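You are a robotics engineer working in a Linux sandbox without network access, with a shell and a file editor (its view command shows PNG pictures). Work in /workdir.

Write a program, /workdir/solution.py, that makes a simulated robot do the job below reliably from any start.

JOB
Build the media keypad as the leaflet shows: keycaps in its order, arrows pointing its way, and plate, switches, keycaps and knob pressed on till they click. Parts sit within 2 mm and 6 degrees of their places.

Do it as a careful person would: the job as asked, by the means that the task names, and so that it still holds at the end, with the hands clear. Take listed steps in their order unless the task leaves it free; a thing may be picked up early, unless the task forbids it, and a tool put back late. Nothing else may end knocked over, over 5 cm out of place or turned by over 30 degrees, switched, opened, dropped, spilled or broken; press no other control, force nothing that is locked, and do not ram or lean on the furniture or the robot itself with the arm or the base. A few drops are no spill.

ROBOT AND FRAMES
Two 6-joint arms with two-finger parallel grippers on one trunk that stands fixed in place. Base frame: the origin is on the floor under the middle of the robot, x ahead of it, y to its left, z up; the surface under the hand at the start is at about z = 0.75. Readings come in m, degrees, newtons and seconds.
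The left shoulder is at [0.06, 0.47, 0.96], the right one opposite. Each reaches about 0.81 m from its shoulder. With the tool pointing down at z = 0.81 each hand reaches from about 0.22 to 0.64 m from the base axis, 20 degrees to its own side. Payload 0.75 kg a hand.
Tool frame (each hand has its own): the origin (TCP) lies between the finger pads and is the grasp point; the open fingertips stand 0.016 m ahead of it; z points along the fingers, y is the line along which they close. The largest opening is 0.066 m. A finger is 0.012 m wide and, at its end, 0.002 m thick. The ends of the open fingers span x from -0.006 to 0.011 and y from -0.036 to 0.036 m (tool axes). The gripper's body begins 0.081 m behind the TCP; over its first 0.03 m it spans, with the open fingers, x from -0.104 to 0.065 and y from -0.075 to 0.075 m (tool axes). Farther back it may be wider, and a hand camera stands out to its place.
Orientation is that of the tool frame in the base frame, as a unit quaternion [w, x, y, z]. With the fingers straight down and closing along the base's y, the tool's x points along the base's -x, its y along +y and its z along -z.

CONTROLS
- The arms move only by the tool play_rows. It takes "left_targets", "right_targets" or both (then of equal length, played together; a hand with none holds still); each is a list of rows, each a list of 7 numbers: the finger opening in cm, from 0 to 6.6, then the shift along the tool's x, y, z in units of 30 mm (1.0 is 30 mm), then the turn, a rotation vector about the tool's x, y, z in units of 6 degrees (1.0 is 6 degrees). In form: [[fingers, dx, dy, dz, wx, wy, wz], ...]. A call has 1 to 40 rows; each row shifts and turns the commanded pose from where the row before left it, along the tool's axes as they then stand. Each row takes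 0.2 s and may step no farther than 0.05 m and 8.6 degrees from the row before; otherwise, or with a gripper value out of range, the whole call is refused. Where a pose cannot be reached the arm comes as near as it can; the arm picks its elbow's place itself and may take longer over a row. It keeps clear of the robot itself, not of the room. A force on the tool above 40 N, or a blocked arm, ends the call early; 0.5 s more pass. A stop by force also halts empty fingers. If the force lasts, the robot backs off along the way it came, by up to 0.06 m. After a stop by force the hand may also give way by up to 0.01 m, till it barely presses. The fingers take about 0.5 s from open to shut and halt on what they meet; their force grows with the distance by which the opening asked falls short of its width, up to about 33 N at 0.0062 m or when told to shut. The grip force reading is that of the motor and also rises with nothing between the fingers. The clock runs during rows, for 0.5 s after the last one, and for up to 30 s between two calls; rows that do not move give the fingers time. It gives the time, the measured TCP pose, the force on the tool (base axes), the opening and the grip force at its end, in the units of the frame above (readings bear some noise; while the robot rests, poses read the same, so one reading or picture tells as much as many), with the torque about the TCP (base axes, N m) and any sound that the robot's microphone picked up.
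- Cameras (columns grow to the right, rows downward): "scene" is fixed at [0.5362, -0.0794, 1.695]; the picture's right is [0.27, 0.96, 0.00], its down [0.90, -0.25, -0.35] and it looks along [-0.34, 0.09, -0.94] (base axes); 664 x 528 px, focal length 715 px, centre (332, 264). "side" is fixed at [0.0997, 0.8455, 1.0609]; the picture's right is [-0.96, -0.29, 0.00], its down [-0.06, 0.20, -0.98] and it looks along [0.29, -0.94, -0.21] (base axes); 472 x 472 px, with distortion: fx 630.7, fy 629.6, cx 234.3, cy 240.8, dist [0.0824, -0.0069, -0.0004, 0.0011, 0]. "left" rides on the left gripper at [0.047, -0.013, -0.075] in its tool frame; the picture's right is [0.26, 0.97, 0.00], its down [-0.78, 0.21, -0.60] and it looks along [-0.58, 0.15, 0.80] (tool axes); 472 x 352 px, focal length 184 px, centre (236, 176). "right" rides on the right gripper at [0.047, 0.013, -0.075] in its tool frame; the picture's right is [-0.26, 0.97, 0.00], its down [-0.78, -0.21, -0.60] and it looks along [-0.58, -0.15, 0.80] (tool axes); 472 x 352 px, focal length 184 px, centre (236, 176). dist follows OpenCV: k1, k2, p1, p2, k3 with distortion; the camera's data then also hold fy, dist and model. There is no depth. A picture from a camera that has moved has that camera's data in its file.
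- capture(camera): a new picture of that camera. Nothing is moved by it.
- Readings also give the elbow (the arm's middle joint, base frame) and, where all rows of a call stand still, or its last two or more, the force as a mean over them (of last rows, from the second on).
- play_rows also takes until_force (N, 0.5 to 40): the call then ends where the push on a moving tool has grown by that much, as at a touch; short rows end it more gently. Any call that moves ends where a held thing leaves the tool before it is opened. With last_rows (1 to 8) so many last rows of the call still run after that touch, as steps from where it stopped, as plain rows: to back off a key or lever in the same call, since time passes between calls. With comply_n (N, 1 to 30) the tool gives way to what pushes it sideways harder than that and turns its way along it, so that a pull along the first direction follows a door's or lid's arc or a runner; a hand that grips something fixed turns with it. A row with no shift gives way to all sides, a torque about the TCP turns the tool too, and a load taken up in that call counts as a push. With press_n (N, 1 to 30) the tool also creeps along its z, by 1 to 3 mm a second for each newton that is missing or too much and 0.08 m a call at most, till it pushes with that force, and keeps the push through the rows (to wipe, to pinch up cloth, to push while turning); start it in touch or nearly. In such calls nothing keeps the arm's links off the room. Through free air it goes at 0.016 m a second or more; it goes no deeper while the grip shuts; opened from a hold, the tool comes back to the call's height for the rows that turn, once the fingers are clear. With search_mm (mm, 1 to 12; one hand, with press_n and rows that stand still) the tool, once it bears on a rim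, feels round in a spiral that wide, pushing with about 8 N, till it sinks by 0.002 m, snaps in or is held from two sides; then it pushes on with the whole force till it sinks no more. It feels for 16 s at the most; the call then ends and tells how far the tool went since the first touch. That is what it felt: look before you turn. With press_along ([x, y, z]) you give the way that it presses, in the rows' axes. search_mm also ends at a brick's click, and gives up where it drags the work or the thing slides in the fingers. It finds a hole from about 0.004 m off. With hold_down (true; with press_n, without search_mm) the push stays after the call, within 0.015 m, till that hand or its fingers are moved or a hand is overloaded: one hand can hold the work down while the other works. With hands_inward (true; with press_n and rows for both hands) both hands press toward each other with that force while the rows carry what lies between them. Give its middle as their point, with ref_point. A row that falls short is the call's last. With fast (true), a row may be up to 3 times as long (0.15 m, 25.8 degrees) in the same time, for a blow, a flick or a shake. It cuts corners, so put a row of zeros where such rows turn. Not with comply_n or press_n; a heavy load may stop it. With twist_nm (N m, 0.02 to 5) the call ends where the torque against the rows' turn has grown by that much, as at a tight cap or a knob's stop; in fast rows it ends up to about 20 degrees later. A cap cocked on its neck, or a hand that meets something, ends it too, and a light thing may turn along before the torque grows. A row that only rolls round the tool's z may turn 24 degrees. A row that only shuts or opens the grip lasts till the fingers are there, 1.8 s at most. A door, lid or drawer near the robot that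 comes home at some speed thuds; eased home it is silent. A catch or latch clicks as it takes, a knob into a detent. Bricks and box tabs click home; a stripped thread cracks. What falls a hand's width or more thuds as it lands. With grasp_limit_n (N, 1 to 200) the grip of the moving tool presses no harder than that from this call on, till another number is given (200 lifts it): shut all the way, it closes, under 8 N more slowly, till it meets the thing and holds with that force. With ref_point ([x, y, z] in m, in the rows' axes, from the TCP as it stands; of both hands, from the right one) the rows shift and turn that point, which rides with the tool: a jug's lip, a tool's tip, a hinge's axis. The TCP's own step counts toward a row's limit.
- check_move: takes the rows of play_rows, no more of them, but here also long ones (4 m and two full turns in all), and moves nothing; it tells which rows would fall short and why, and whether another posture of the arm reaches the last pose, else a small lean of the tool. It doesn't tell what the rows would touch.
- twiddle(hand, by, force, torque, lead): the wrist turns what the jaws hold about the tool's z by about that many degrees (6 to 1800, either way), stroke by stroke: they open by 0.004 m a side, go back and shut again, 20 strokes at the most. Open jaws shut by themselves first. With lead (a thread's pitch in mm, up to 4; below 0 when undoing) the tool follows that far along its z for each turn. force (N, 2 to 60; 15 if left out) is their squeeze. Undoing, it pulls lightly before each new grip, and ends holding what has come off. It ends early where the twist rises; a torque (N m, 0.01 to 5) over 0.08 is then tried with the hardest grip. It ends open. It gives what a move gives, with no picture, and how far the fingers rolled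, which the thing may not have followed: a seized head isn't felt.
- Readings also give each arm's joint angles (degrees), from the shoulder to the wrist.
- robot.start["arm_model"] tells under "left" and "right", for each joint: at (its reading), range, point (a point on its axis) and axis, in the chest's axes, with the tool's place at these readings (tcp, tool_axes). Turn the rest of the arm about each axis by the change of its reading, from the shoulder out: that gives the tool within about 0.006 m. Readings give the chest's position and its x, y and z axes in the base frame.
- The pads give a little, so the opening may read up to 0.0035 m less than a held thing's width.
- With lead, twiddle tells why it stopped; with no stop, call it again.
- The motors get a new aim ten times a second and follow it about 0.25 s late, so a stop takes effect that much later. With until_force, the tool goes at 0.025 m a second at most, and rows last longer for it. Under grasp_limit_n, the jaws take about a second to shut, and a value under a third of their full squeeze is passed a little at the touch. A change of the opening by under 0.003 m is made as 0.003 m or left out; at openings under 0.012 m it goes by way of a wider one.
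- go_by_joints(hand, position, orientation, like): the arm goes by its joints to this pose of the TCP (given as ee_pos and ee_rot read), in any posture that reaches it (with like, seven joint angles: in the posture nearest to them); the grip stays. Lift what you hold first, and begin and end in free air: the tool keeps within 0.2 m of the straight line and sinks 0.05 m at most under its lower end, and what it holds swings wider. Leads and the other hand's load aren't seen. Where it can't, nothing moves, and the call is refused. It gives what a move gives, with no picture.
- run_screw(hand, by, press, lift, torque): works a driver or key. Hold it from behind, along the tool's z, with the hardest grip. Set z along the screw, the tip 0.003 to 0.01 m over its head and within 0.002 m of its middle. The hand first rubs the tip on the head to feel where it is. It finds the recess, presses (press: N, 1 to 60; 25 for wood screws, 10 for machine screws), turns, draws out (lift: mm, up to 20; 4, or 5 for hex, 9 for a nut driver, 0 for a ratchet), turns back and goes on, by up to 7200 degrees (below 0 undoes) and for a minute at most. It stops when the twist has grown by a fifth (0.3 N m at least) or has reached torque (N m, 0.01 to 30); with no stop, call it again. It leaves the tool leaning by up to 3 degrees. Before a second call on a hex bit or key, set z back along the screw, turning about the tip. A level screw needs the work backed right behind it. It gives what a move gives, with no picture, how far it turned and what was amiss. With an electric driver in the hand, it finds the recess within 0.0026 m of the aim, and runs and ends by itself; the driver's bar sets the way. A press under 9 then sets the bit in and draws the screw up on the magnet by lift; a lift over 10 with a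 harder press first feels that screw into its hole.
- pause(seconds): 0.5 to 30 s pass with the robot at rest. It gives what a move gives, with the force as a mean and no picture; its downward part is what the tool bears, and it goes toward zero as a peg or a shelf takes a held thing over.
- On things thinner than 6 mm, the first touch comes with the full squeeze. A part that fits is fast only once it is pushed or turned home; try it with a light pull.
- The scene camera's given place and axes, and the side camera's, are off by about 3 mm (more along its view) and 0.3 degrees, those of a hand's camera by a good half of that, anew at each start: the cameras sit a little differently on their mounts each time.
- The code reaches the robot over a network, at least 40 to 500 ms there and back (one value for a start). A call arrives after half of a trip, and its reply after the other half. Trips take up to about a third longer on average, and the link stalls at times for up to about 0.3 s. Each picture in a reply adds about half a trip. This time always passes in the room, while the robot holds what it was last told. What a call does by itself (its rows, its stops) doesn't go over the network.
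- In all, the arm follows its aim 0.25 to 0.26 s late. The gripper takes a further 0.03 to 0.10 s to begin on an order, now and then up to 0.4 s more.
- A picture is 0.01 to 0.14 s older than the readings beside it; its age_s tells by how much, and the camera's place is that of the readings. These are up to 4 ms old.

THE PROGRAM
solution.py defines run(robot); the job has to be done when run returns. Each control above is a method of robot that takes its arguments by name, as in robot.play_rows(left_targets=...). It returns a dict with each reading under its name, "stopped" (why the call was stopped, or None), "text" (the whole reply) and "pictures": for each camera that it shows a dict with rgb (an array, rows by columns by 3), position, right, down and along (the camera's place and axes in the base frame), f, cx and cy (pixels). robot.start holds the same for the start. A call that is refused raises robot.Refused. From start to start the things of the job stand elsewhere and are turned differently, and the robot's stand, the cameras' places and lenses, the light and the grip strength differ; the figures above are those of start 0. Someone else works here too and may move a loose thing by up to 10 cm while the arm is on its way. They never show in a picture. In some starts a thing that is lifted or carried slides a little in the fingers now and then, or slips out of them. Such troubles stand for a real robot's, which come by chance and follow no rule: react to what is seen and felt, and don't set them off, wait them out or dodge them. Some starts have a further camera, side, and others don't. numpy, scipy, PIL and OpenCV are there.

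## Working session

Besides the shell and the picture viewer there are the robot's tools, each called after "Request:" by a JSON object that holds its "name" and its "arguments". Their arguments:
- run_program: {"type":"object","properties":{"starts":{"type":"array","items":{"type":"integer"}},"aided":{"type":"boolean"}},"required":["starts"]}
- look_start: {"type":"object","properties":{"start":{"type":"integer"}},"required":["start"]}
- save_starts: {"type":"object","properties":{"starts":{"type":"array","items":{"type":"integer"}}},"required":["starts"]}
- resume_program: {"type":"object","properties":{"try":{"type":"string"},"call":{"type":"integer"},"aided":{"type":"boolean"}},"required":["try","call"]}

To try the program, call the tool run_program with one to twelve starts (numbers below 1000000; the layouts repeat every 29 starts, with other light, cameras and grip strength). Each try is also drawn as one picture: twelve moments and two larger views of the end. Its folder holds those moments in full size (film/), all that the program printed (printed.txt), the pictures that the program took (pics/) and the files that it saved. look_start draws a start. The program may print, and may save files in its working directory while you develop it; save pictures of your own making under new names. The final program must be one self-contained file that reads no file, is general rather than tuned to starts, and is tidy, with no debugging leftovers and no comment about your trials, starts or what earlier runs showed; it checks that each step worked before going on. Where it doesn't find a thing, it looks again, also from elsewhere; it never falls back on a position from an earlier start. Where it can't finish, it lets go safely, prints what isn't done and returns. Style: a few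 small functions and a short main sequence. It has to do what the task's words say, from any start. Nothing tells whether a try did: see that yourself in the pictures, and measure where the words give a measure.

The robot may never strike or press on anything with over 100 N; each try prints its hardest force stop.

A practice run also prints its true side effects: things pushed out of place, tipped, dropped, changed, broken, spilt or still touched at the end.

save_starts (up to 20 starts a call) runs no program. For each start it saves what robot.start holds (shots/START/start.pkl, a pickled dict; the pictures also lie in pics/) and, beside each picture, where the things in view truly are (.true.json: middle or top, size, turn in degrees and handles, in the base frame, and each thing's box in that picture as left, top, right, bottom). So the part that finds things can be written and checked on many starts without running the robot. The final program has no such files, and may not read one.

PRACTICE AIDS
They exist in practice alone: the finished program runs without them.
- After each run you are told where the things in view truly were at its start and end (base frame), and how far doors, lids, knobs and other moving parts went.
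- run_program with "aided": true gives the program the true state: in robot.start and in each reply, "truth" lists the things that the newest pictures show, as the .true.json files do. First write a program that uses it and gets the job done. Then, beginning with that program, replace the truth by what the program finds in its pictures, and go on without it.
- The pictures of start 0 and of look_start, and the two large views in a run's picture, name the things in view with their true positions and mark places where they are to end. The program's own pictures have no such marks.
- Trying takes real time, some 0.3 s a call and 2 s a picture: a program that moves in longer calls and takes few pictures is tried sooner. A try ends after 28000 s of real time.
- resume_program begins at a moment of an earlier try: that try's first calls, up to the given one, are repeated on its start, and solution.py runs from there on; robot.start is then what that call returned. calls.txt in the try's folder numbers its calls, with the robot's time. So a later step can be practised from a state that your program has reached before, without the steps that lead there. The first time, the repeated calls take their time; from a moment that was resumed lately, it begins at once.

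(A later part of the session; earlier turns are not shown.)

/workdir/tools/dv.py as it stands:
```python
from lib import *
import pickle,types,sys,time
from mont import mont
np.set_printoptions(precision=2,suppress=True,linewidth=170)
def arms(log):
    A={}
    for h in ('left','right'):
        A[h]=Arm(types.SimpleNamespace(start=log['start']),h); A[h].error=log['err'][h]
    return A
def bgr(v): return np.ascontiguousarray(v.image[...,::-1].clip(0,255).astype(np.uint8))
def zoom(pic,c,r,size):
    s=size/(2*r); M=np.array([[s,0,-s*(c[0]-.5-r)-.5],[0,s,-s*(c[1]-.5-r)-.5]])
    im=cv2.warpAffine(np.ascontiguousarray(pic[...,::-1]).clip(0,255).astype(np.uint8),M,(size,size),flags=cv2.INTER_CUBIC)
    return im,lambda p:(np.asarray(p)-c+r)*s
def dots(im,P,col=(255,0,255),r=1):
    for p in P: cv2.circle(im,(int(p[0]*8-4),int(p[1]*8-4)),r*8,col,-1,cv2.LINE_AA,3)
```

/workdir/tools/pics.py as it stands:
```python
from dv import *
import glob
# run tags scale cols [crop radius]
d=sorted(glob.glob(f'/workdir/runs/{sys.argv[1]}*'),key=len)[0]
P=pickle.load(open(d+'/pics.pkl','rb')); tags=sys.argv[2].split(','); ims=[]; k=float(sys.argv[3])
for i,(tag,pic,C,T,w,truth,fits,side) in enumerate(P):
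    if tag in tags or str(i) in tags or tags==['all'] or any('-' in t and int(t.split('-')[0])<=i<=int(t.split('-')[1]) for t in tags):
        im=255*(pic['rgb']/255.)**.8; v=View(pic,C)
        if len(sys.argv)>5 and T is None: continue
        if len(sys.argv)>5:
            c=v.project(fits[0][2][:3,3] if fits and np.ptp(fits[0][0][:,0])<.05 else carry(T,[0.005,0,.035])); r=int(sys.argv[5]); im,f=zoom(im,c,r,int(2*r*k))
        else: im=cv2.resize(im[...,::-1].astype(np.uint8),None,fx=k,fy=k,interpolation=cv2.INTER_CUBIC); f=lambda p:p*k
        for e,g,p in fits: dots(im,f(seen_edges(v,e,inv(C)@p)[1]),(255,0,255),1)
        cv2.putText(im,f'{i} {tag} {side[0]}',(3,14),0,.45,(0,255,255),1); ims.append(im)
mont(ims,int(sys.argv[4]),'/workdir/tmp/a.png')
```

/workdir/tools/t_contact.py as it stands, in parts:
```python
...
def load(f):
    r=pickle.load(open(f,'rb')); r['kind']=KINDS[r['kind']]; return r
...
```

View /workdir/tmp/b.png

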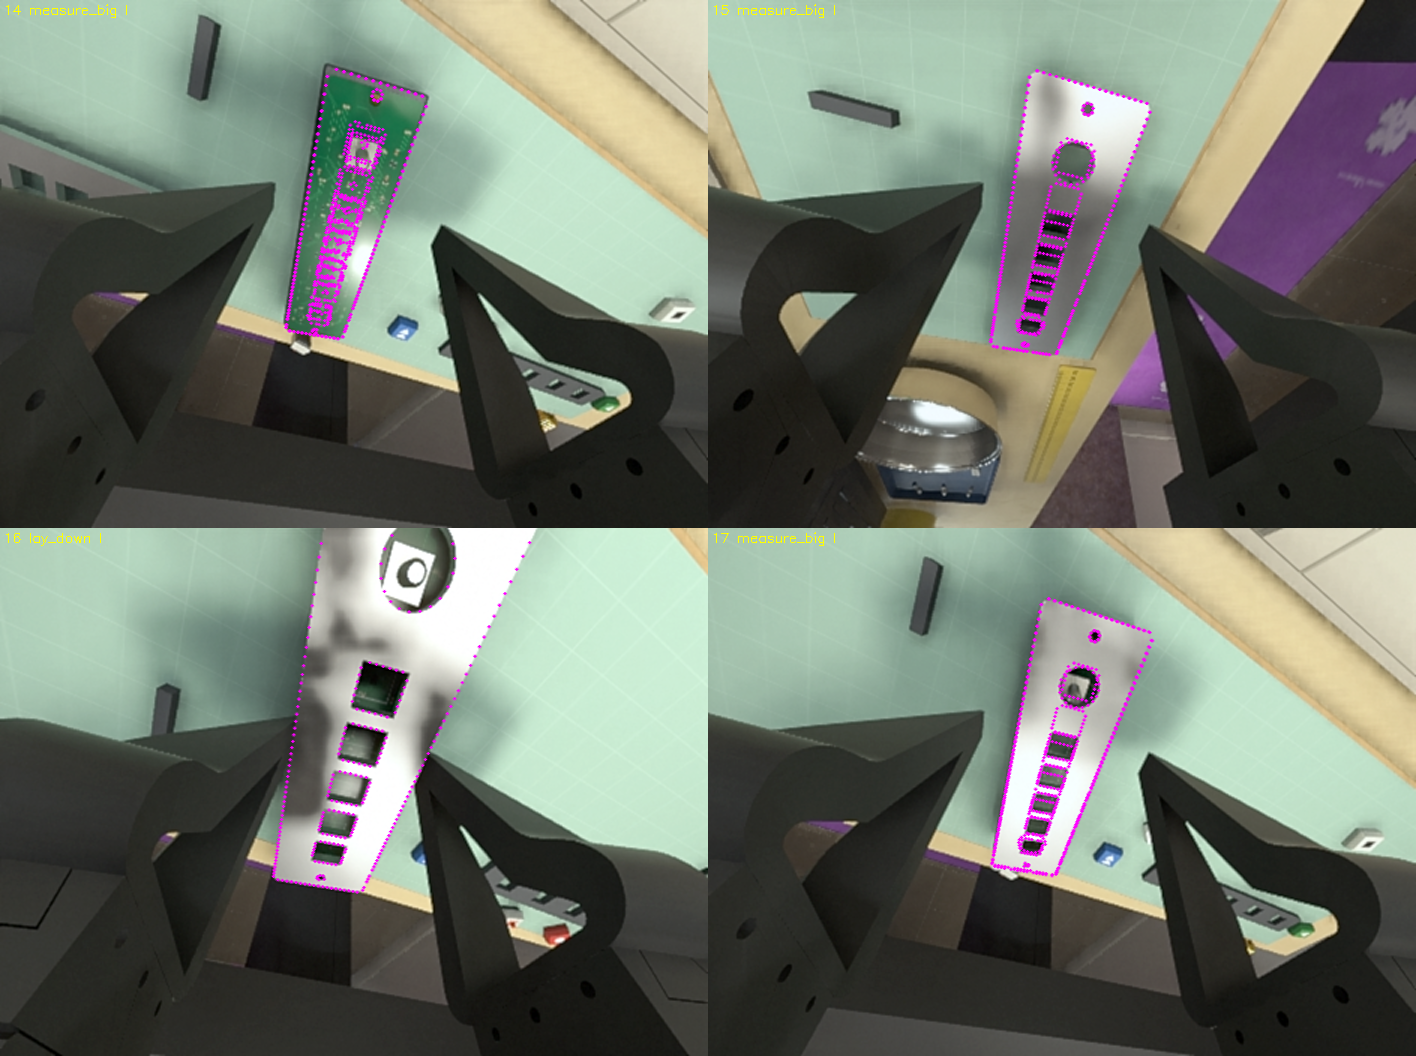

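View /workdir/tmp/a.png

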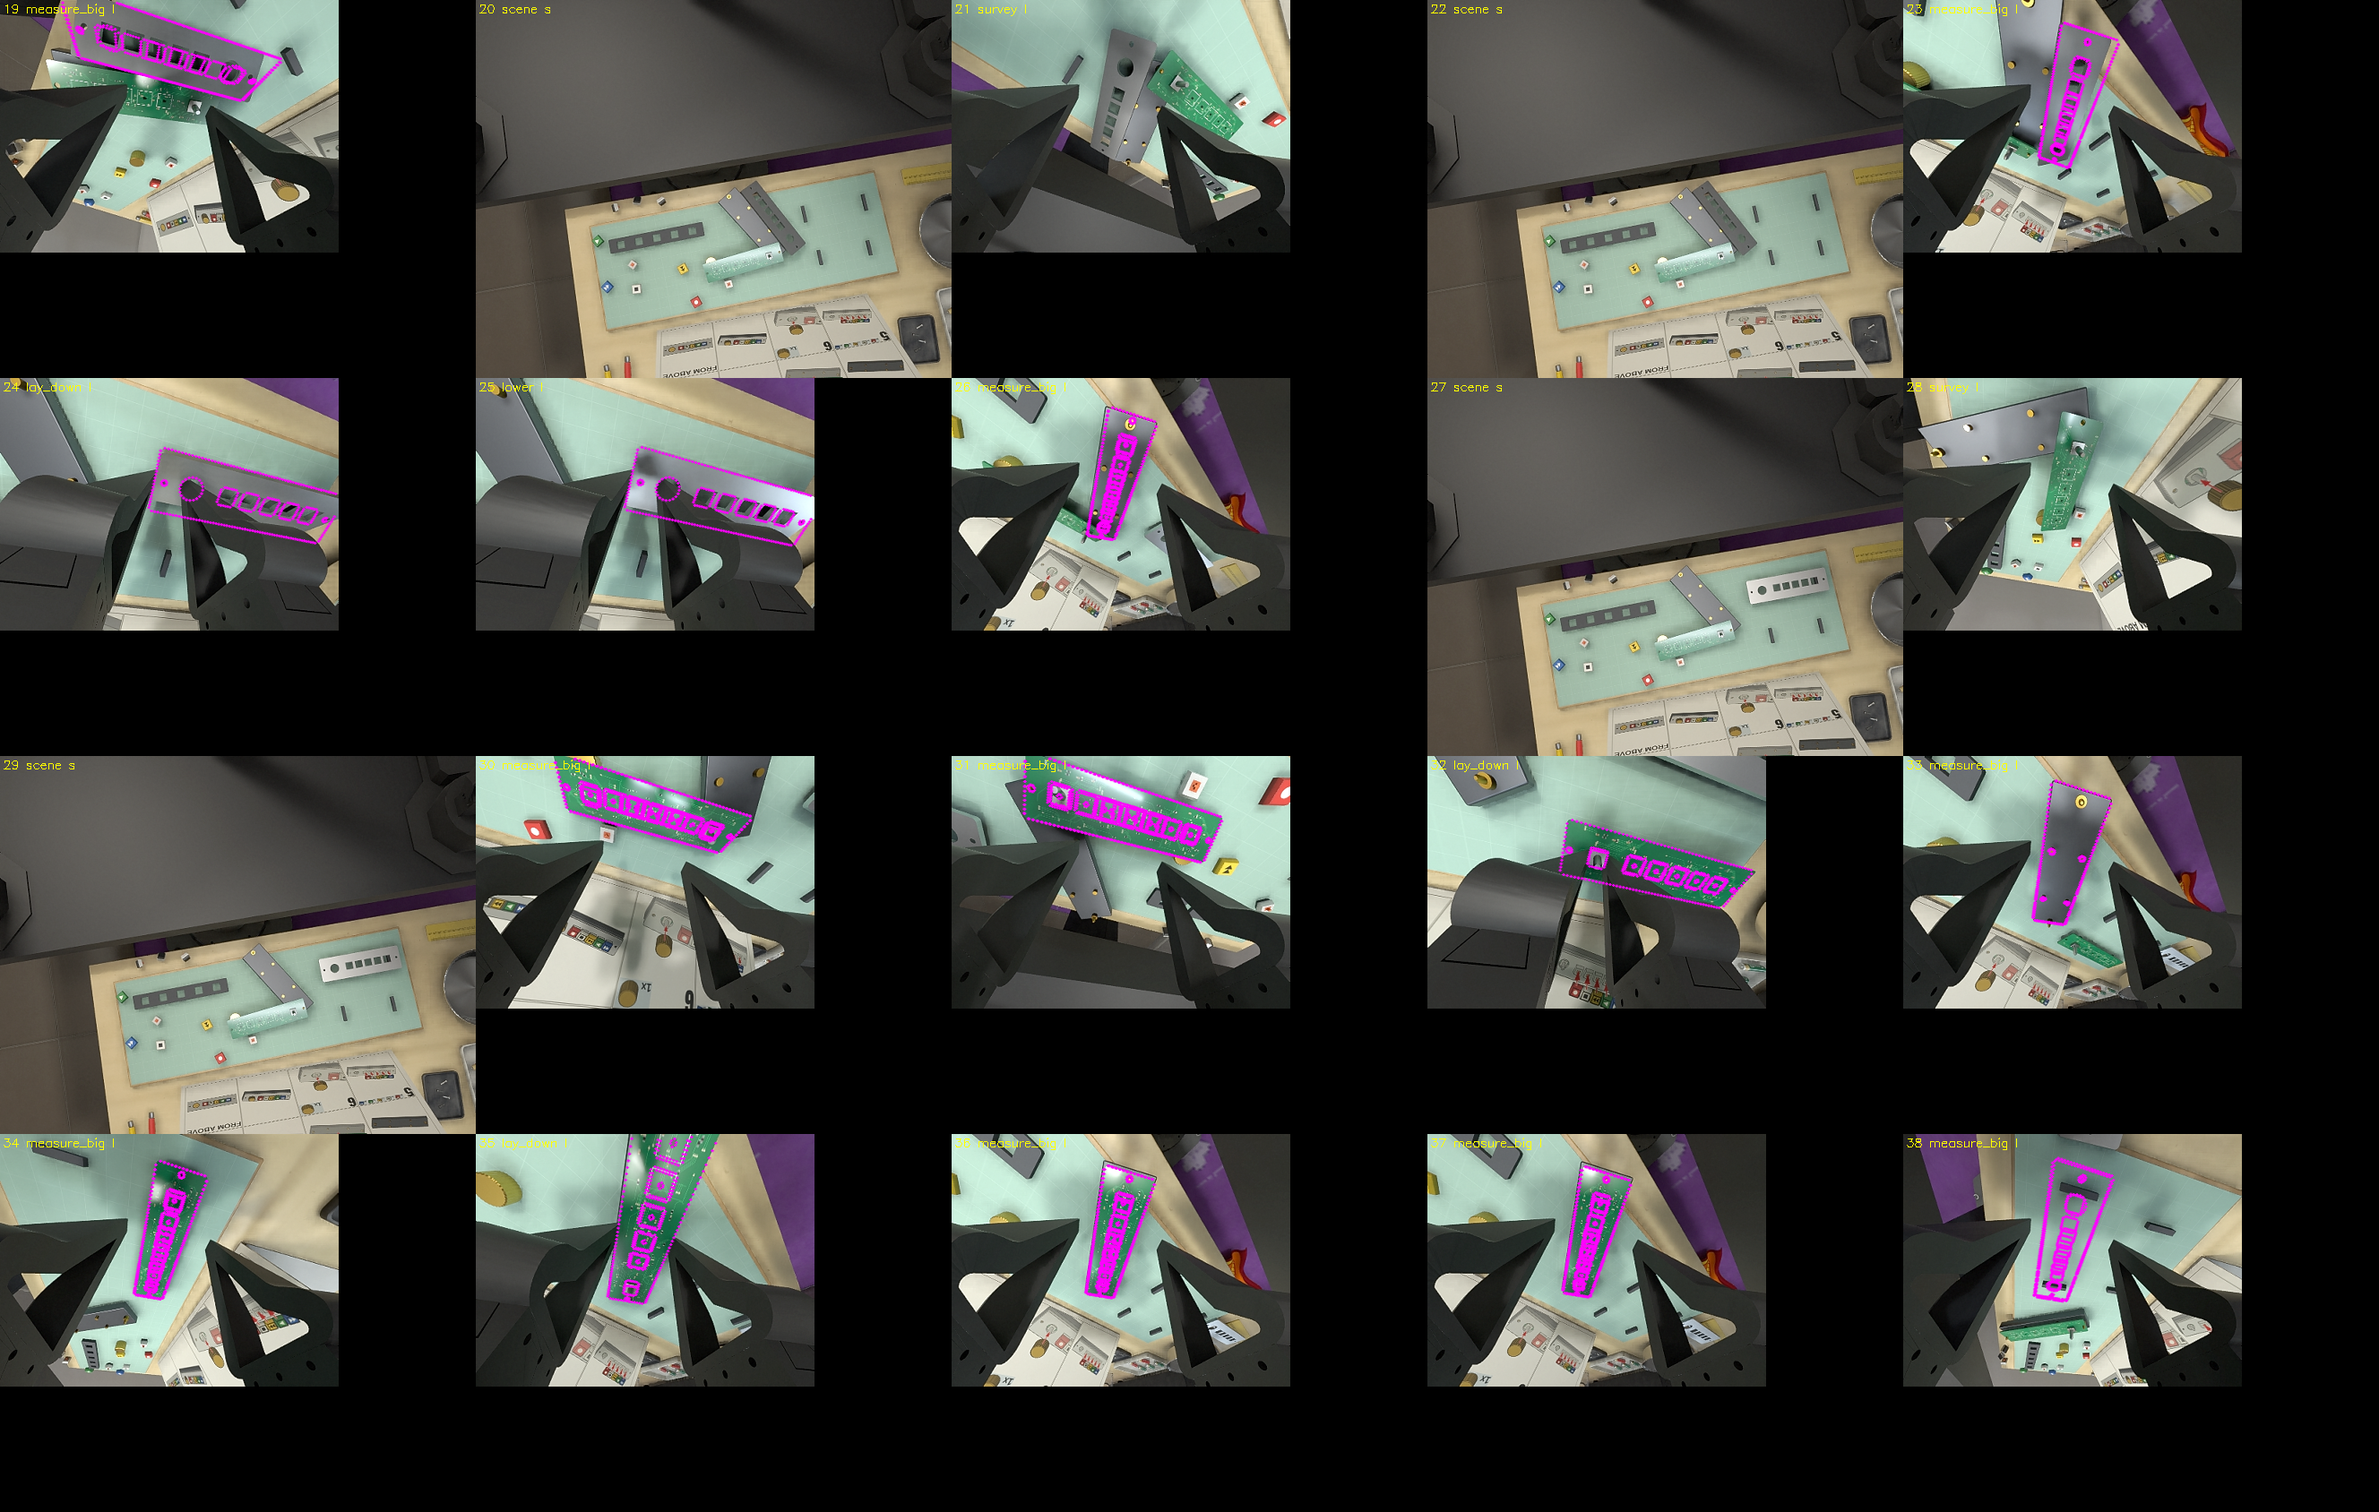

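```bash
cd /workdir/tools; cat t_big.py; cat > t_track.py <<'E'
import sys,pickle,numpy as np
run=sys.argv[1]; names=sys.argv[2].split(',')
pics=[]
with open(f'/workdir/runs/{run}/pics.pkl','rb') as f:
    try:
        while True:
            x=pickle.load(f)
            pics.append(x)
    except EOFError: pass
if len(pics)==1 and isinstance(pics[0],list): pics=pics[0]
for i,p in enumerate(pics):
    tr=p[5] or []
    s=[]
    for t in tr:
        if any(n in t.get('name','') for n in names):
            s.append(f"{t['name']}:{ {k:v for k,v in t.items() if k in ('middle','top','turn','tilt')} }")
    print(i,p[0],' '.join(s))
E
python3 t_track.py 066_start59 plate | sed -n 20,48p | cut -c1-220; python3 t_track.py 066_start401 plate,circuit,case| sed -n 12,19p | cut -c1-420; sed -n 250,325p ../runs/066_start59/calls.txt | cut -c1-150
```

```text
from dv import *
d='/workdir/runs/'+sys.argv[1]
P=pickle.load(open(d+'/pics.pkl','rb')); ims=[]
for i in map(int,sys.argv[2:]):
    tag,pic,C,T,w,truth,fits,side=P[i]; v=View(pic,C); im=cv2.resize(bgr(v),None,fx=1.4,fy=1.4,interpolation=cv2.INTER_CUBIC)
    for e,g,p in fits[:1]:
        dots(im,1.4*seen_edges(v,e,inv(C)@p)[1]); print(i,'fit',(carry(p,2.5*MM*Z)/MM).round(),round(yaw_of(p)/DEG),round(tilt_of(p)/DEG))
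    print(i,tag,[(t['name'][-5:],t['centre'],t['yaw'],t.get('tilt')) for t in truth if 'plate' in t['name'] or 'circ' in t['name']])
    ims.append(cv2.resize(im,(660,492)))
mont(ims,2,'/workdir/tmp/a.png')
19 measure_big switch plate:{'tilt': 28}
20 scene switch plate:{'tilt': 26}
21 survey switch plate:{'tilt': 26}
22 scene switch plate:{'tilt': 26}
23 measure_big switch plate:{'tilt': 26}
24 lay_down switch plate:{'tilt': 36}
25 lower switch plate:{'tilt': 18}
26 measure_big switch plate:{'tilt': 0}
27 scene switch plate:{'tilt': 0}
28 survey switch plate:{'tilt': 0}
29 scene switch plate:{'tilt': 0}
30 measure_big switch plate:{'tilt': 0}
31 measure_big switch plate:{'tilt': 0}
32 lay_down switch plate:{'tilt': 0}
33 measure_big switch plate:{'tilt': 3}
34 measure_big switch plate:{'tilt': 3}
35 lay_down switch plate:{'tilt': 3}
36 measure_big switch plate:{'tilt': 3}
37 measure_big switch plate:{'tilt': 3}
38 measure_big switch plate:{'tilt': 3}
39 scene switch plate:{'tilt': 3}
40 survey switch plate:{'tilt': 3}
41 survey switch plate:{'tilt': 3}
42 survey switch plate:{'tilt': 3}
43 survey switch plate:{'tilt': 3}
44 scene switch plate:{'tilt': 3}
45 measure_big switch plate:{'tilt': 3}
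46 scene switch plate:{'tilt': 3}
47 survey switch plate:{'tilt': 3}
11 measure_big keypad case:{'tilt': 0} keypad circuit board:{'tilt': 0} switch plate:{'tilt': 12}
12 lay_down keypad case:{'tilt': 0} keypad circuit board:{'tilt': 0} switch plate:{'tilt': 1}
13 measure_big keypad case:{'tilt': 0} keypad circuit board:{'tilt': 0} switch plate:{'tilt': 0}
14 measure_big keypad case:{'tilt': 0} keypad circuit board:{'tilt': 0} switch plate:{'tilt': 0}
15 measure_big keypad case:{'tilt': 0} keypad circuit board:{'tilt': 0} switch plate:{'tilt': 0}
16 lay_down keypad case:{'tilt': 0} keypad circuit board:{'tilt': 0} switch plate:{'tilt': 1}
17 measure_big keypad case:{'tilt': 0} keypad circuit board:{'tilt': 0} switch plate:{'tilt': 6}
250 420.4 s go_by_joints
251 420.7 s capture
252 422.3 s play_rows
253 423.6 s play_rows
254 427.3 s play_rows
255 428.2 s go_by_joints
256 429.1 s go_by_joints
257 430.2 s play_rows
258 431.2 s go_by_joints
259 432.1 s go_by_joints
260 432.4 s capture
261 444.8 s go_by_joints
262 448.4 s play_rows
263 449.4 s go_by_joints
264 449.6 s capture
265 456.0 s play_rows
266 456.9 s go_by_joints
267 457.9 s go_by_joints
268 458.1 s capture
269 459.5 s go_by_joints
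270 463.5 s play_rows
271 464.4 s go_by_joints
272 464.7 s capture
273 470.4 s play_rows
274 471.4 s go_by_joints
275 471.6 s capture
276 473.5 s play_rows
277 474.5 s go_by_joints
278 475.6 s play_rows
279 477.4 s play_rows
280 478.9 s play_rows
281 480.1 s play_rows
282 481.4 s play_rows
283 487.4 s play_rows
284 488.4 s go_by_joints
285 489.4 s play_rows
286 489.6 s capture
287 491.5 s play_rows
288 493.3 s play_rows
289 495.0 s play_rows
290 496.4 s play_rows
291 498.4 s play_rows
292 499.7 s play_rows
293 501.6 s play_rows
294 502.6 s go_by_joints
295 502.8 s capture
296 507.0 s play_rows
297 508.0 s go_by_joints
298 508.2 s capture
299 509.5 s play_rows
300 510.4 s go_by_joints
301 511.6 s play_rows
302 513.3 s play_rows
303 514.7 s play_rows
304 515.8 s play_rows
305 517.2 s play_rows
306 521.2 s play_rows
307 522.2 s go_by_joints
308 523.3 s play_rows
309 523.6 s capture
310 525.5 s play_rows
311 527.0 s play_rows
312 528.4 s play_rows
313 530.0 s play_rows
314 531.3 s play_rows
315 532.9 s play_rows
316 533.9 s go_by_joints
317 534.1 s capture
318 535.4 s play_rows
319 536.4 s go_by_joints
320 536.7 s capture
321 541.0 s play_rows
322 541.9 s go_by_joints
323 542.2 s capture
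324 543.7 s play_rows
325 545.1 s play_rows
```

```bash
cd /workdir/tools; sed -i "s/('middle','top','turn','tilt')/('centre','yaw','tilt')/" t_track.py; python3 t_track.py 066_start59 plate,circ | sed -n 24,42p | cut -c1-260; python3 t_track.py 066_start401 plate,circuit,case| sed -n 12,19p | cut -c1-420; python3 pics.py 066_start59 29,31,32,33,39,45 1.2 3; grep -n "pic32" -B6 -A22 ../runs/066_start59/out.txt | cut -c1-180; cat ../src/e_room.py
```

```text
23 measure_big keypad circuit board:{'centre': [0.373, 0.038, 0.787], 'yaw': 97.0, 'tilt': 19} switch plate:{'centre': [0.294, 0.112, 0.773], 'yaw': 28.0, 'tilt': 26}
24 lay_down keypad circuit board:{'centre': [0.373, 0.038, 0.787], 'yaw': 97.0, 'tilt': 19} switch plate:{'centre': [0.296, 0.237, 0.784], 'yaw': -88.0, 'tilt': 36}
25 lower keypad circuit board:{'centre': [0.373, 0.038, 0.787], 'yaw': 97.0, 'tilt': 19} switch plate:{'centre': [0.297, 0.238, 0.785], 'yaw': -89.0, 'tilt': 18}
26 measure_big keypad circuit board:{'centre': [0.374, 0.038, 0.787], 'yaw': 97.0, 'tilt': 19} switch plate:{'centre': [0.295, 0.24, 0.771], 'yaw': -89.0, 'tilt': 0}
27 scene keypad circuit board:{'centre': [0.374, 0.038, 0.787], 'yaw': 97.0, 'tilt': 19} switch plate:{'centre': [0.295, 0.24, 0.771], 'yaw': -89.0, 'tilt': 0}
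28 survey keypad circuit board:{'centre': [0.374, 0.038, 0.787], 'yaw': 97.0, 'tilt': 19} switch plate:{'centre': [0.295, 0.24, 0.771], 'yaw': -89.0, 'tilt': 0}
29 scene keypad circuit board:{'centre': [0.374, 0.038, 0.787], 'yaw': 97.0, 'tilt': 19} switch plate:{'centre': [0.295, 0.24, 0.771], 'yaw': -89.0, 'tilt': 0}
30 measure_big keypad circuit board:{'centre': [0.374, 0.038, 0.787], 'yaw': 97.0, 'tilt': 19} switch plate:{'centre': [0.295, 0.24, 0.771], 'yaw': -89.0, 'tilt': 0}
31 measure_big keypad circuit board:{'centre': [0.374, 0.038, 0.787], 'yaw': 97.0, 'tilt': 19} switch plate:{'centre': [0.295, 0.24, 0.771], 'yaw': -89.0, 'tilt': 0}
32 lay_down keypad circuit board:{'centre': [0.388, 0.24, 0.792], 'yaw': -89.0, 'tilt': 5} switch plate:{'centre': [0.295, 0.24, 0.771], 'yaw': -89.0, 'tilt': 0}
33 measure_big keypad circuit board:{'centre': [0.385, 0.241, 0.779], 'yaw': -89.0, 'tilt': 0} switch plate:{'centre': [0.282, 0.411, 0.76], 'yaw': -84.0, 'tilt': 3}
34 measure_big keypad circuit board:{'centre': [0.385, 0.241, 0.779], 'yaw': -89.0, 'tilt': 0} switch plate:{'centre': [0.282, 0.411, 0.76], 'yaw': -84.0, 'tilt': 3}
35 lay_down keypad circuit board:{'centre': [0.299, 0.073, 0.802], 'yaw': 32.0, 'tilt': 0} switch plate:{'centre': [0.282, 0.411, 0.76], 'yaw': -84.0, 'tilt': 3}
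36 measure_big keypad circuit board:{'centre': [0.3, 0.072, 0.79], 'yaw': 32.0, 'tilt': 0} switch plate:{'centre': [0.282, 0.411, 0.76], 'yaw': -84.0, 'tilt': 3}
37 measure_big keypad circuit board:{'centre': [0.3, 0.072, 0.79], 'yaw': 32.0, 'tilt': 0} switch plate:{'centre': [0.282, 0.411, 0.76], 'yaw': -84.0, 'tilt': 3}
38 measure_big keypad circuit board:{'centre': [0.3, 0.072, 0.79], 'yaw': 32.0, 'tilt': 0} switch plate:{'centre': [0.282, 0.411, 0.76], 'yaw': -84.0, 'tilt': 3}
39 scene keypad circuit board:{'centre': [0.3, 0.072, 0.79], 'yaw': 32.0, 'tilt': 0} switch plate:{'centre': [0.282, 0.411, 0.76], 'yaw': -84.0, 'tilt': 3}
40 survey keypad circuit board:{'centre': [0.3, 0.072, 0.79], 'yaw': 32.0, 'tilt': 0} switch plate:{'centre': [0.282, 0.411, 0.76], 'yaw': -84.0, 'tilt': 3}
41 survey keypad circuit board:{'centre': [0.3, 0.072, 0.79], 'yaw': 32.0, 'tilt': 0} switch plate:{'centre': [0.282, 0.411, 0.76], 'yaw': -84.0, 'tilt': 3}
11 measure_big keypad case:{'centre': [0.438, 0.12, 0.774], 'yaw': 12.0, 'tilt': 0} keypad circuit board:{'centre': [0.439, 0.119, 0.79], 'yaw': 12.0, 'tilt': 0} switch plate:{'centre': [0.436, 0.157, 0.78], 'yaw': 67.0, 'tilt': 12}
12 lay_down keypad case:{'centre': [0.438, 0.12, 0.774], 'yaw': 12.0, 'tilt': 0} keypad circuit board:{'centre': [0.439, 0.119, 0.79], 'yaw': 12.0, 'tilt': 0} switch plate:{'centre': [0.4, 0.257, 0.784], 'yaw': -91.0, 'tilt': 1}
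13 measure_big keypad case:{'centre': [0.439, 0.12, 0.774], 'yaw': 12.0, 'tilt': 0} keypad circuit board:{'centre': [0.439, 0.119, 0.79], 'yaw': 12.0, 'tilt': 0} switch plate:{'centre': [0.401, 0.257, 0.771], 'yaw': -92.0, 'tilt': 0}
14 measure_big keypad case:{'centre': [0.439, 0.12, 0.774], 'yaw': 12.0, 'tilt': 0} keypad circuit board:{'centre': [0.439, 0.119, 0.79], 'yaw': 12.0, 'tilt': 0} switch plate:{'centre': [0.401, 0.257, 0.771], 'yaw': -92.0, 'tilt': 0}
15 measure_big keypad case:{'centre': [0.439, 0.12, 0.774], 'yaw': 12.0, 'tilt': 0} keypad circuit board:{'centre': [0.439, 0.119, 0.79], 'yaw': 12.0, 'tilt': 0} switch plate:{'centre': [0.401, 0.257, 0.771], 'yaw': -92.0, 'tilt': 0}
16 lay_down keypad case:{'centre': [0.438, 0.12, 0.774], 'yaw': 12.0, 'tilt': 0} keypad circuit board:{'centre': [0.439, 0.119, 0.79], 'yaw': 12.0, 'tilt': 0} switch plate:{'centre': [0.44, 0.119, 0.795], 'yaw': 12.0, 'tilt': 1}
17 measure_big keypad case:{'centre': [0.439, 0.12, 0.774], 'yaw': 12.0, 'tilt': 0} keypad circuit board:{'centre': [0.439, 0.119, 0.79], 'yaw': 12.0, 'tilt': 0} switch plate:{'centre': [0.442, 0.118, 0.789], 'yaw': 12.0, 'tilt': 6}
173-      measure_big pic31 q0.41 [-0.4 0.3 -0.1 0.1 -0.7 -0.1]
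174-     settle 1 [0.4 0.4 -0.9 0.0 -0.1 -0.1]
175-     slide [-1.0 0.2 0.4 0.0 -0.1 0.1] F [1.4 0.2 3.2]
176-     width 0.0107
177-    < take_big [388.7 237.9 769.0 0.0 0.0 -88.6]
178-    > lay_down #282 t481  circuit board
179:     measure_held_big pic32 q0.69 [-0.2 0.6 0.5 -0.3 0.1 -0.3]
180-     > lower #286 t489 left 6
181-      settle 2 [-0.2 0.4 -0.9 -0.0 -0.1 0.0]
182-      slide [0.4 0.7 1.3 -0.0 0.2 -0.1] F [-0.1  1.   2.3]
183-      slide [1.4 0.8 -2.5 -0.3 0.3 -0.0] F [-9.3  8.4  8. ]
184-     < lower 1.697
185-   > put_on_pins #292 t500  circuit board case 5.800
186-    > take_big #292 t500  circuit board case
187-     > choose_big_grasp #292 t500  circuit board False 0
188-     < choose_big_grasp 0.236 1 [3.5 0.0 12.5 0.0 180.0 0.0] 40 [ 0.  0. -0.]
189-     > measure_big #292 t500  case
190-      measure_big pic33 q0.90 [-0.2 0.0 0.1 0.1 0.1 -0.1]
191-      measure_big pic33 q0.89 [0.2 -0.0 0.1 -0.0 -0.1 -0.1]
192-     > measure_big #295 t503  circuit board
193-      measure_big pic34 q0.76 [-0.5 -1.0 -0.0 0.0 -0.0 -0.1]
194-      measure_big pic34 q0.54 [0.5 1.0 -0.2 0.1 0.1 -0.1]
195-     settle 1 [-0.0 -0.2 1.6 0.1 0.2 -0.2]
196-     slide [0.3 0.8 -1.3 0.1 0.1 0.0] F [ 0.3 -0.5  3.9]
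197-     width 0.0387
198-    < take_big [303.3 69.1 780.7 -0.1 -0.2 32.3]
199-    > lay_down #305 t517  circuit board 5.800
200-     measure_held_big pic35 q0.61 [0.3 0.1 -0.3 -0.0 -0.0 -0.2]
201-     > lower #309 t523 left 5.800
# ---------------------------------------------------------------- keeping clear of things

MARGINS = np.array([-2, 0, 1, 2, 3, 5, 8, 12])
LEAFLET_LEAN = 27 * DEG


def along_outline(outline, spacing):
    return np.vstack([np.linspace(a, b, int(np.linalg.norm(b - a) / spacing) + 1, endpoint=False)
                      for a, b in zip(outline, np.roll(outline, -1, 0))])


def hand_points(width):
    """Points all over a hand whose fingers stand `width` apart; those of its body lie a little outside it."""
    layers = []
    for z in (16, 12, 8, 4, 0, -7, -14, -22, -31, -40, -60):
        back, front, thick = [np.interp(z, (-40, -20, 16), sizes) for sizes in ((-22, -14, -1.5), (31, 16, 8.5), (31, 18, 2))]
        layers += [(oblong(front - back, thick, (front + back) / 2, side * (width / MM + thick) / 2), z, 9 - z / 2)
                   for side in (-1, 1)]
    for outline, levels in ((oblong(58, 158), (-77, -102)), (oblong(28, 56, 55), (-66, -92)),
                            (oblong(60, 70, -78), (-91, -138)), (disc(100, corners=12), (-130, -170, -220))):
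        layers += [(outline, z, 16) for z in levels]
    return np.vstack([at_height(along_outline(outline, max(spacing, 5)), z) for outline, z, spacing in layers])


class Relief:
    """How high things stand around the board, with their outlines widened by each of MARGINS (mm)."""

    ORIGIN = np.array([450, 600])

    def __init__(self, board, leaflet, blocks):
        self.to_board = inv(board)
        x, y = np.meshgrid(np.arange(-450, 600) * MM, np.arange(-600, 400) * MM)
        (ax, ay, _, a), (bx, by, _, b) = (inv(leaflet) @ board)[:2]
        behind, beside = bx * x + by * y + b, abs(ax * x + ay * y + a)
        height = (TABLE_Z + (beside < 0.215) * np.clip(behind / np.tan(LEAFLET_LEAN), 0, 0.27)).astype(np.float32)
        for pose, outline, top in blocks:
            cover = np.zeros(height.shape, np.uint8)
            cv2.fillConvexPoly(cover, self.cells(carry(pose, at_height(outline, 0))), 1)
            np.maximum(height, pose[2, 3] + top * MM, out=height, where=cover > 0)
        self.heights = {margin: (cv2.dilate if margin > 0 else cv2.erode)(height, cv2.getStructuringElement(
            cv2.MORPH_ELLIPSE if margin < 5 else cv2.MORPH_RECT, (2 * abs(margin) + 1,) * 2)) for margin in MARGINS}

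    def cells(self, points):
        return (carry(self.to_board, points)[..., :2] / MM + self.ORIGIN + 0.5).astype(np.int32)

    def tops(self, points, margins):
        column, row = np.moveaxis(self.cells(points).clip(0, [1049, 999]), -1, 0)
        return [self.heights[margin].take(row * 1050 + column) for margin in margins]

    def room(self, points):
        """The widest margin that each set of points keeps, or -9 where it runs into something."""
        return np.r_[-9, MARGINS][sum((points[..., 2] > top).all(-1) for top in self.tops(points, MARGINS))]


def travel(arm, goal, relief):
    """Takes the hand and what it holds to the goal, as low as is safe."""
    points, routes = hand_points(arm.grip), []
    if arm.part:
        points = np.vstack([hand_points(arm.width), carry(arm.held, arm.part.corners)])
    for rise, pull in ((0, 0), (15, 0), (35, 0), (35, 40), (70, 20), (70, 90), (120, 60), (120, 150)):
        lifted = [shift(rise * MM * Z + pull * MM * unit(arm.shoulder - pose[:3, 3])) @ pose for pose in (arm.pose, goal)]
        stops = np.clip([arm.joints, *arm.joints_for(np.array(lifted + [goal]))], LOWEST, HIGHEST)
        path = np.vstack([np.linspace(a, b, count) for a, b, count in zip(stops, stops[1:], (5, 30, 5))])
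        rooms = [relief.room(carry(arm.true_pose(path), points) - sag * MM * Z) for sag in (2, 12)]
        routes.append((np.sum((12 - np.array(rooms)) ** 2 * [[4], [1]]) + rise + pull, rise, stops))
    _, rise, stops = min(routes, key=lambda route: route[0])
    arm.play(arm.aim_for(stops[1 if rise else 3:]))
    arm.swing(stops[-1])                # rows add up small errors, and this clears them
```

View /workdir/tmp/a.png

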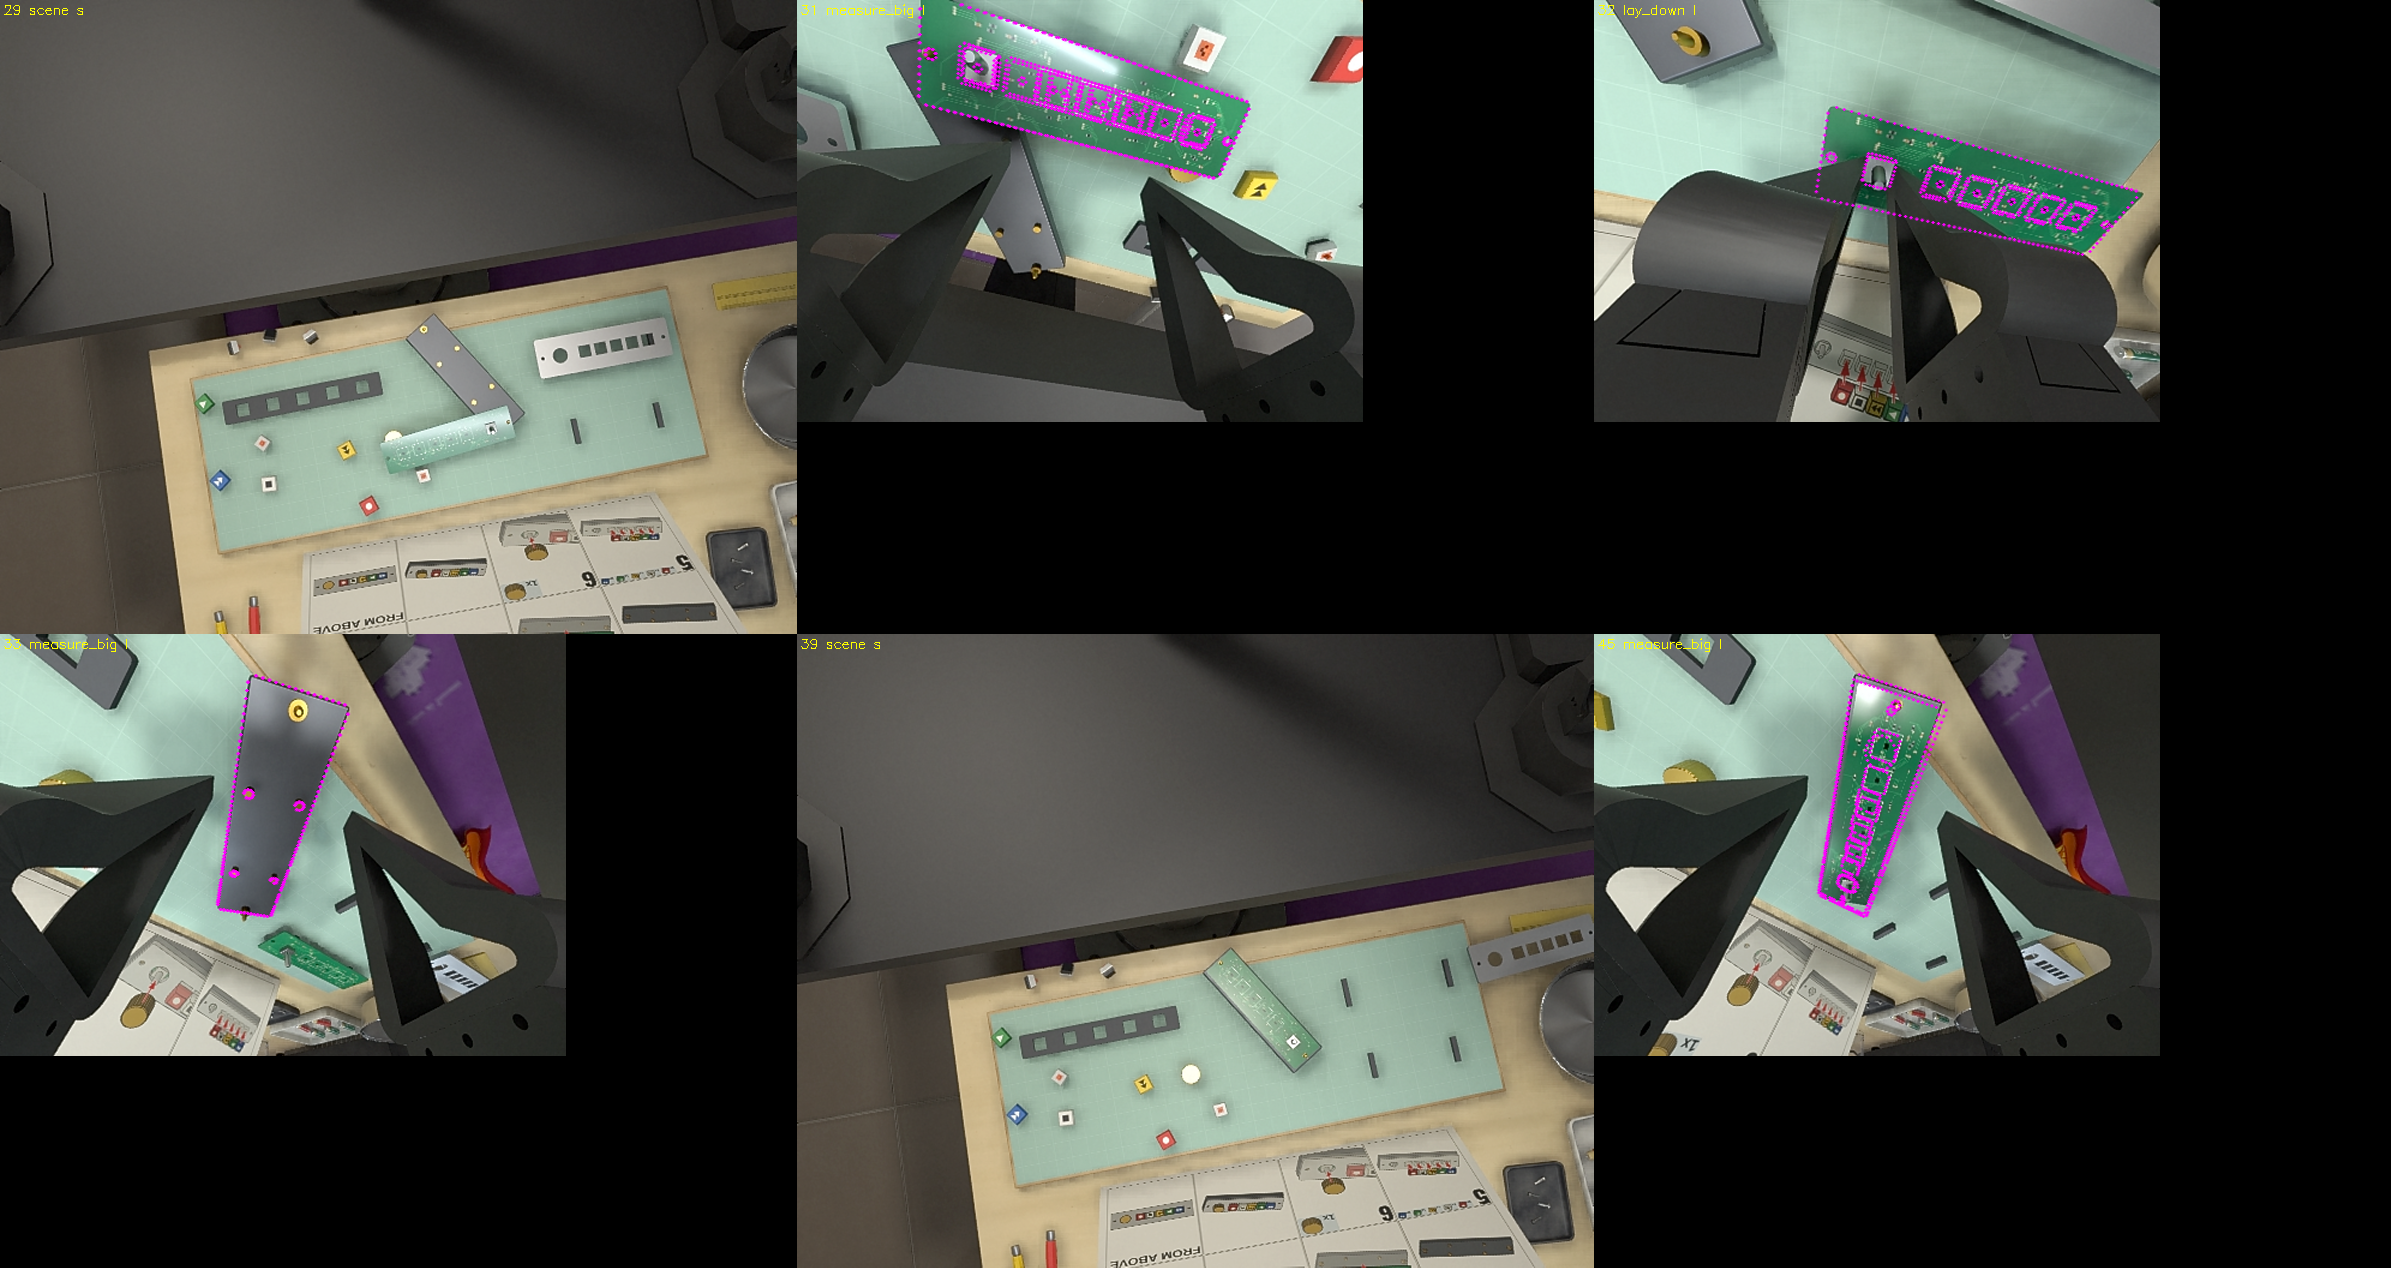

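```bash
cd /workdir/tools; cat > t_jumps.py <<'E'
import sys,pickle,glob,numpy as np,re
for d in sorted(glob.glob('/workdir/runs/0[3-6]*_start*')):
    try: P=pickle.load(open(d+'/pics.pkl','rb'))
    except Exception as e: continue
    last={}; held_near={}
    for i,p in enumerate(P):
        tag,_,C,T,w,tr=p[:6]
        for t in tr or []:
            n=t['name']
            if not any(k in n for k in ('plate','circuit','case')): continue
            c=np.array(t['centre'])
            if n in last:
                j,c0,tag0=last[n]
                dist=np.linalg.norm((c-c0)[:2])
                tags=[q[0] for q in P[j:i+1]]
                if dist>0.025 and c[2]<c0[2]+0.004 and not any(x in ('lay_down','lower','tip_off') for x in (tag0,)) and tag not in ('lay_down',):
                    print(d[14:],n[-6:],j,i,tag0,tag,c0,c,round(dist,3))
            last[n]=(i,c,tag)
E
timeout 560 python3 t_jumps.py | cut -c1-200 | tail -90
```

```text
031_start21 d case 0 1 measure_big measure_big [0.39  0.032 0.774] [0.416 0.054 0.776] 0.034
044_start12  plate 9 10 measure_big scene [0.345 0.305 0.771] [0.392 0.194 0.763] 0.121
045_start58  board 2 3 measure_big scene [0.385 0.255 0.779] [0.382 0.176 0.781] 0.079
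045_start58  board 18 19 measure_big scene [0.351 0.094 0.79 ] [0.327 0.248 0.782] 0.156
045_start58  plate 18 19 measure_big scene [0.354 0.124 0.777] [0.26  0.259 0.778] 0.165
045_start59  board 2 3 measure_big scene [0.386 0.24  0.779] [0.333 0.145 0.778] 0.109
045_start59  plate 10 11 measure_big scene [0.286 0.231 0.771] [0.257 0.189 0.767] 0.051
045_start61  board 2 3 measure_big scene [0.373 0.41  0.779] [0.367 0.311 0.776] 0.099
045_start61  plate 13 14 measure_big scene [0.284 0.407 0.771] [0.385 0.262 0.763] 0.177
045_start64  board 2 3 measure_big scene [0.385 0.255 0.779] [0.367 0.165 0.78 ] 0.092
045_start67  board 2 3 measure_big scene [0.377 0.261 0.779] [0.369 0.177 0.782] 0.084
045_start69  plate 6 7 measure_big scene [0.295 0.305 0.771] [0.366 0.189 0.774] 0.136
045_start71  board 2 3 measure_big scene [0.435 0.255 0.779] [0.421 0.184 0.781] 0.072
045_start71  plate 18 19 measure_big scene [0.374 0.169 0.775] [0.356 0.224 0.769] 0.058
045_start73  board 17 18 measure_big scene [0.382 0.249 0.792] [0.353 0.41  0.792] 0.164
045_start73  board 21 22 measure_big scene [0.353 0.41  0.792] [0.379 0.4   0.768] 0.028
050_start58  board 2 3 measure_big scene [0.385 0.255 0.779] [0.381 0.176 0.781] 0.079
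050_start59  board 2 3 measure_big scene [0.386 0.24  0.779] [0.334 0.144 0.779] 0.109
050_start64  board 2 3 measure_big scene [0.385 0.255 0.779] [0.365 0.163 0.78 ] 0.094
050_start66  board 7 8 measure_big scene [0.306 0.195 0.79 ] [0.298 0.232 0.781] 0.038
050_start71  board 2 3 measure_big scene [0.435 0.255 0.779] [0.423 0.181 0.781] 0.075
050_start71  plate 14 15 measure_big scene [0.345 0.255 0.771] [0.37  0.172 0.768] 0.087
050_start71  plate 18 19 measure_big scene [0.37  0.172 0.768] [0.359 0.219 0.769] 0.048
050_start73  plate 14 15 measure_big scene [0.345 0.405 0.771] [0.373 0.334 0.774] 0.076
051_start227  plate 22 23 measure_big scene [0.4   0.259 0.771] [0.417 0.209 0.771] 0.053
051_start58  board 2 3 measure_big scene [0.385 0.255 0.779] [0.381 0.176 0.781] 0.079
051_start58  plate 14 15 measure_big scene [0.295 0.255 0.771] [0.341 0.133 0.774] 0.13
051_start59  board 2 3 measure_big scene [0.386 0.24  0.779] [0.334 0.145 0.779] 0.108
051_start62  plate 7 8 measure_big scene [0.335 0.266 0.771] [0.394 0.121 0.771] 0.157
058_start58  board 2 3 measure_big scene [0.385 0.255 0.779] [0.381 0.176 0.781] 0.079
058_start59  board 2 3 measure_big scene [0.386 0.24  0.779] [0.331 0.143 0.779] 0.112
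058_start59  board 13 14 measure_big scene [0.3   0.072 0.79 ] [0.386 0.24  0.779] 0.189
058_start59  board 30 31 measure_big scene [0.302 0.071 0.793] [0.387 0.242 0.779] 0.191
058_start59 d case 235 236 measure_big scene [0.293 0.068 0.774] [0.342 0.101 0.777] 0.059
058_start59  board 235 236 measure_big scene [0.293 0.068 0.79 ] [0.343 0.098 0.792] 0.058
058_start59  plate 235 236 measure_big scene [0.293 0.068 0.784] [0.342 0.099 0.787] 0.058
063_start227 d case 244 245 measure_big measure_big [0.451 0.257 0.812] [0.413 0.261 0.815] 0.038
063_start227  board 244 245 measure_big measure_big [0.451 0.256 0.828] [0.413 0.261 0.831] 0.038
063_start227  plate 244 245 measure_big measure_big [0.451 0.256 0.822] [0.413 0.261 0.825] 0.038
063_start24 d case 98 99 measure_big measure_big [0.452 0.257 0.81 ] [0.413 0.261 0.813] 0.039
063_start24  board 98 99 measure_big measure_big [0.453 0.256 0.826] [0.412 0.261 0.829] 0.041
063_start24  plate 98 99 measure_big measure_big [0.452 0.256 0.82 ] [0.413 0.261 0.823] 0.039
063_start24 d case 182 183 measure_big measure_big [0.452 0.256 0.811] [0.413 0.262 0.813] 0.039
063_start24  board 182 183 measure_big measure_big [0.452 0.255 0.827] [0.413 0.261 0.829] 0.039
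063_start24  plate 182 183 measure_big measure_big [0.452 0.256 0.821] [0.413 0.262 0.823] 0.039
063_start24 d case 304 305 measure_big measure_big [0.451 0.255 0.813] [0.414 0.263 0.815] 0.038
063_start24  board 304 305 measure_big measure_big [0.452 0.255 0.829] [0.414 0.262 0.831] 0.039
063_start24  plate 304 305 measure_big measure_big [0.452 0.255 0.823] [0.414 0.263 0.825] 0.039
063_start28 d case 85 86 measure_big measure_big [0.368 0.412 0.817] [0.402 0.421 0.815] 0.035
063_start28  board 85 86 measure_big measure_big [0.369 0.412 0.833] [0.403 0.421 0.831] 0.035
063_start28  plate 85 86 measure_big measure_big [0.369 0.412 0.827] [0.403 0.421 0.825] 0.035
063_start28 d case 210 211 measure_big measure_big [0.371 0.411 0.817] [0.403 0.419 0.815] 0.033
063_start28  board 210 211 measure_big measure_big [0.371 0.411 0.833] [0.404 0.419 0.831] 0.034
063_start28  plate 210 211 measure_big measure_big [0.371 0.411 0.827] [0.403 0.419 0.825] 0.033
063_start59  board 2 3 measure_big scene [0.386 0.24  0.779] [0.334 0.145 0.779] 0.108
066_start402  board 2 3 measure_big scene [0.373 0.252 0.779] [0.364 0.194 0.781] 0.059
066_start403  plate 7 8 measure_big scene [0.445 0.405 0.771] [0.461 0.381 0.769] 0.029
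066_start404  plate 7 8 measure_big scene [0.286 0.315 0.771] [0.324 0.23  0.774] 0.093
066_start405  plate 14 15 measure_big scene [0.345 0.405 0.771] [0.401 0.329 0.771] 0.094
066_start406  plate 7 8 measure_big scene [0.295 0.255 0.771] [0.323 0.201 0.77 ] 0.061
066_start406  plate 15 16 measure_big scene [0.295 0.254 0.771] [0.312 0.227 0.769] 0.032
066_start406  plate 16 17 scene survey [0.312 0.227 0.769] [0.337 0.21  0.763] 0.03
066_start407  plate 7 8 measure_big scene [0.295 0.238 0.771] [0.305 0.172 0.774] 0.067
066_start409  plate 8 9 measure_big scene [0.284 0.407 0.771] [0.345 0.327 0.771] 0.101
066_start59  board 2 3 measure_big scene [0.386 0.24  0.779] [0.332 0.136 0.782] 0.117
066_start59  plate 14 15 measure_big scene [0.296 0.238 0.771] [0.3   0.118 0.774] 0.12
066_start59  board 19 20 measure_big scene [0.301 0.073 0.793] [0.373 0.038 0.787] 0.08
```

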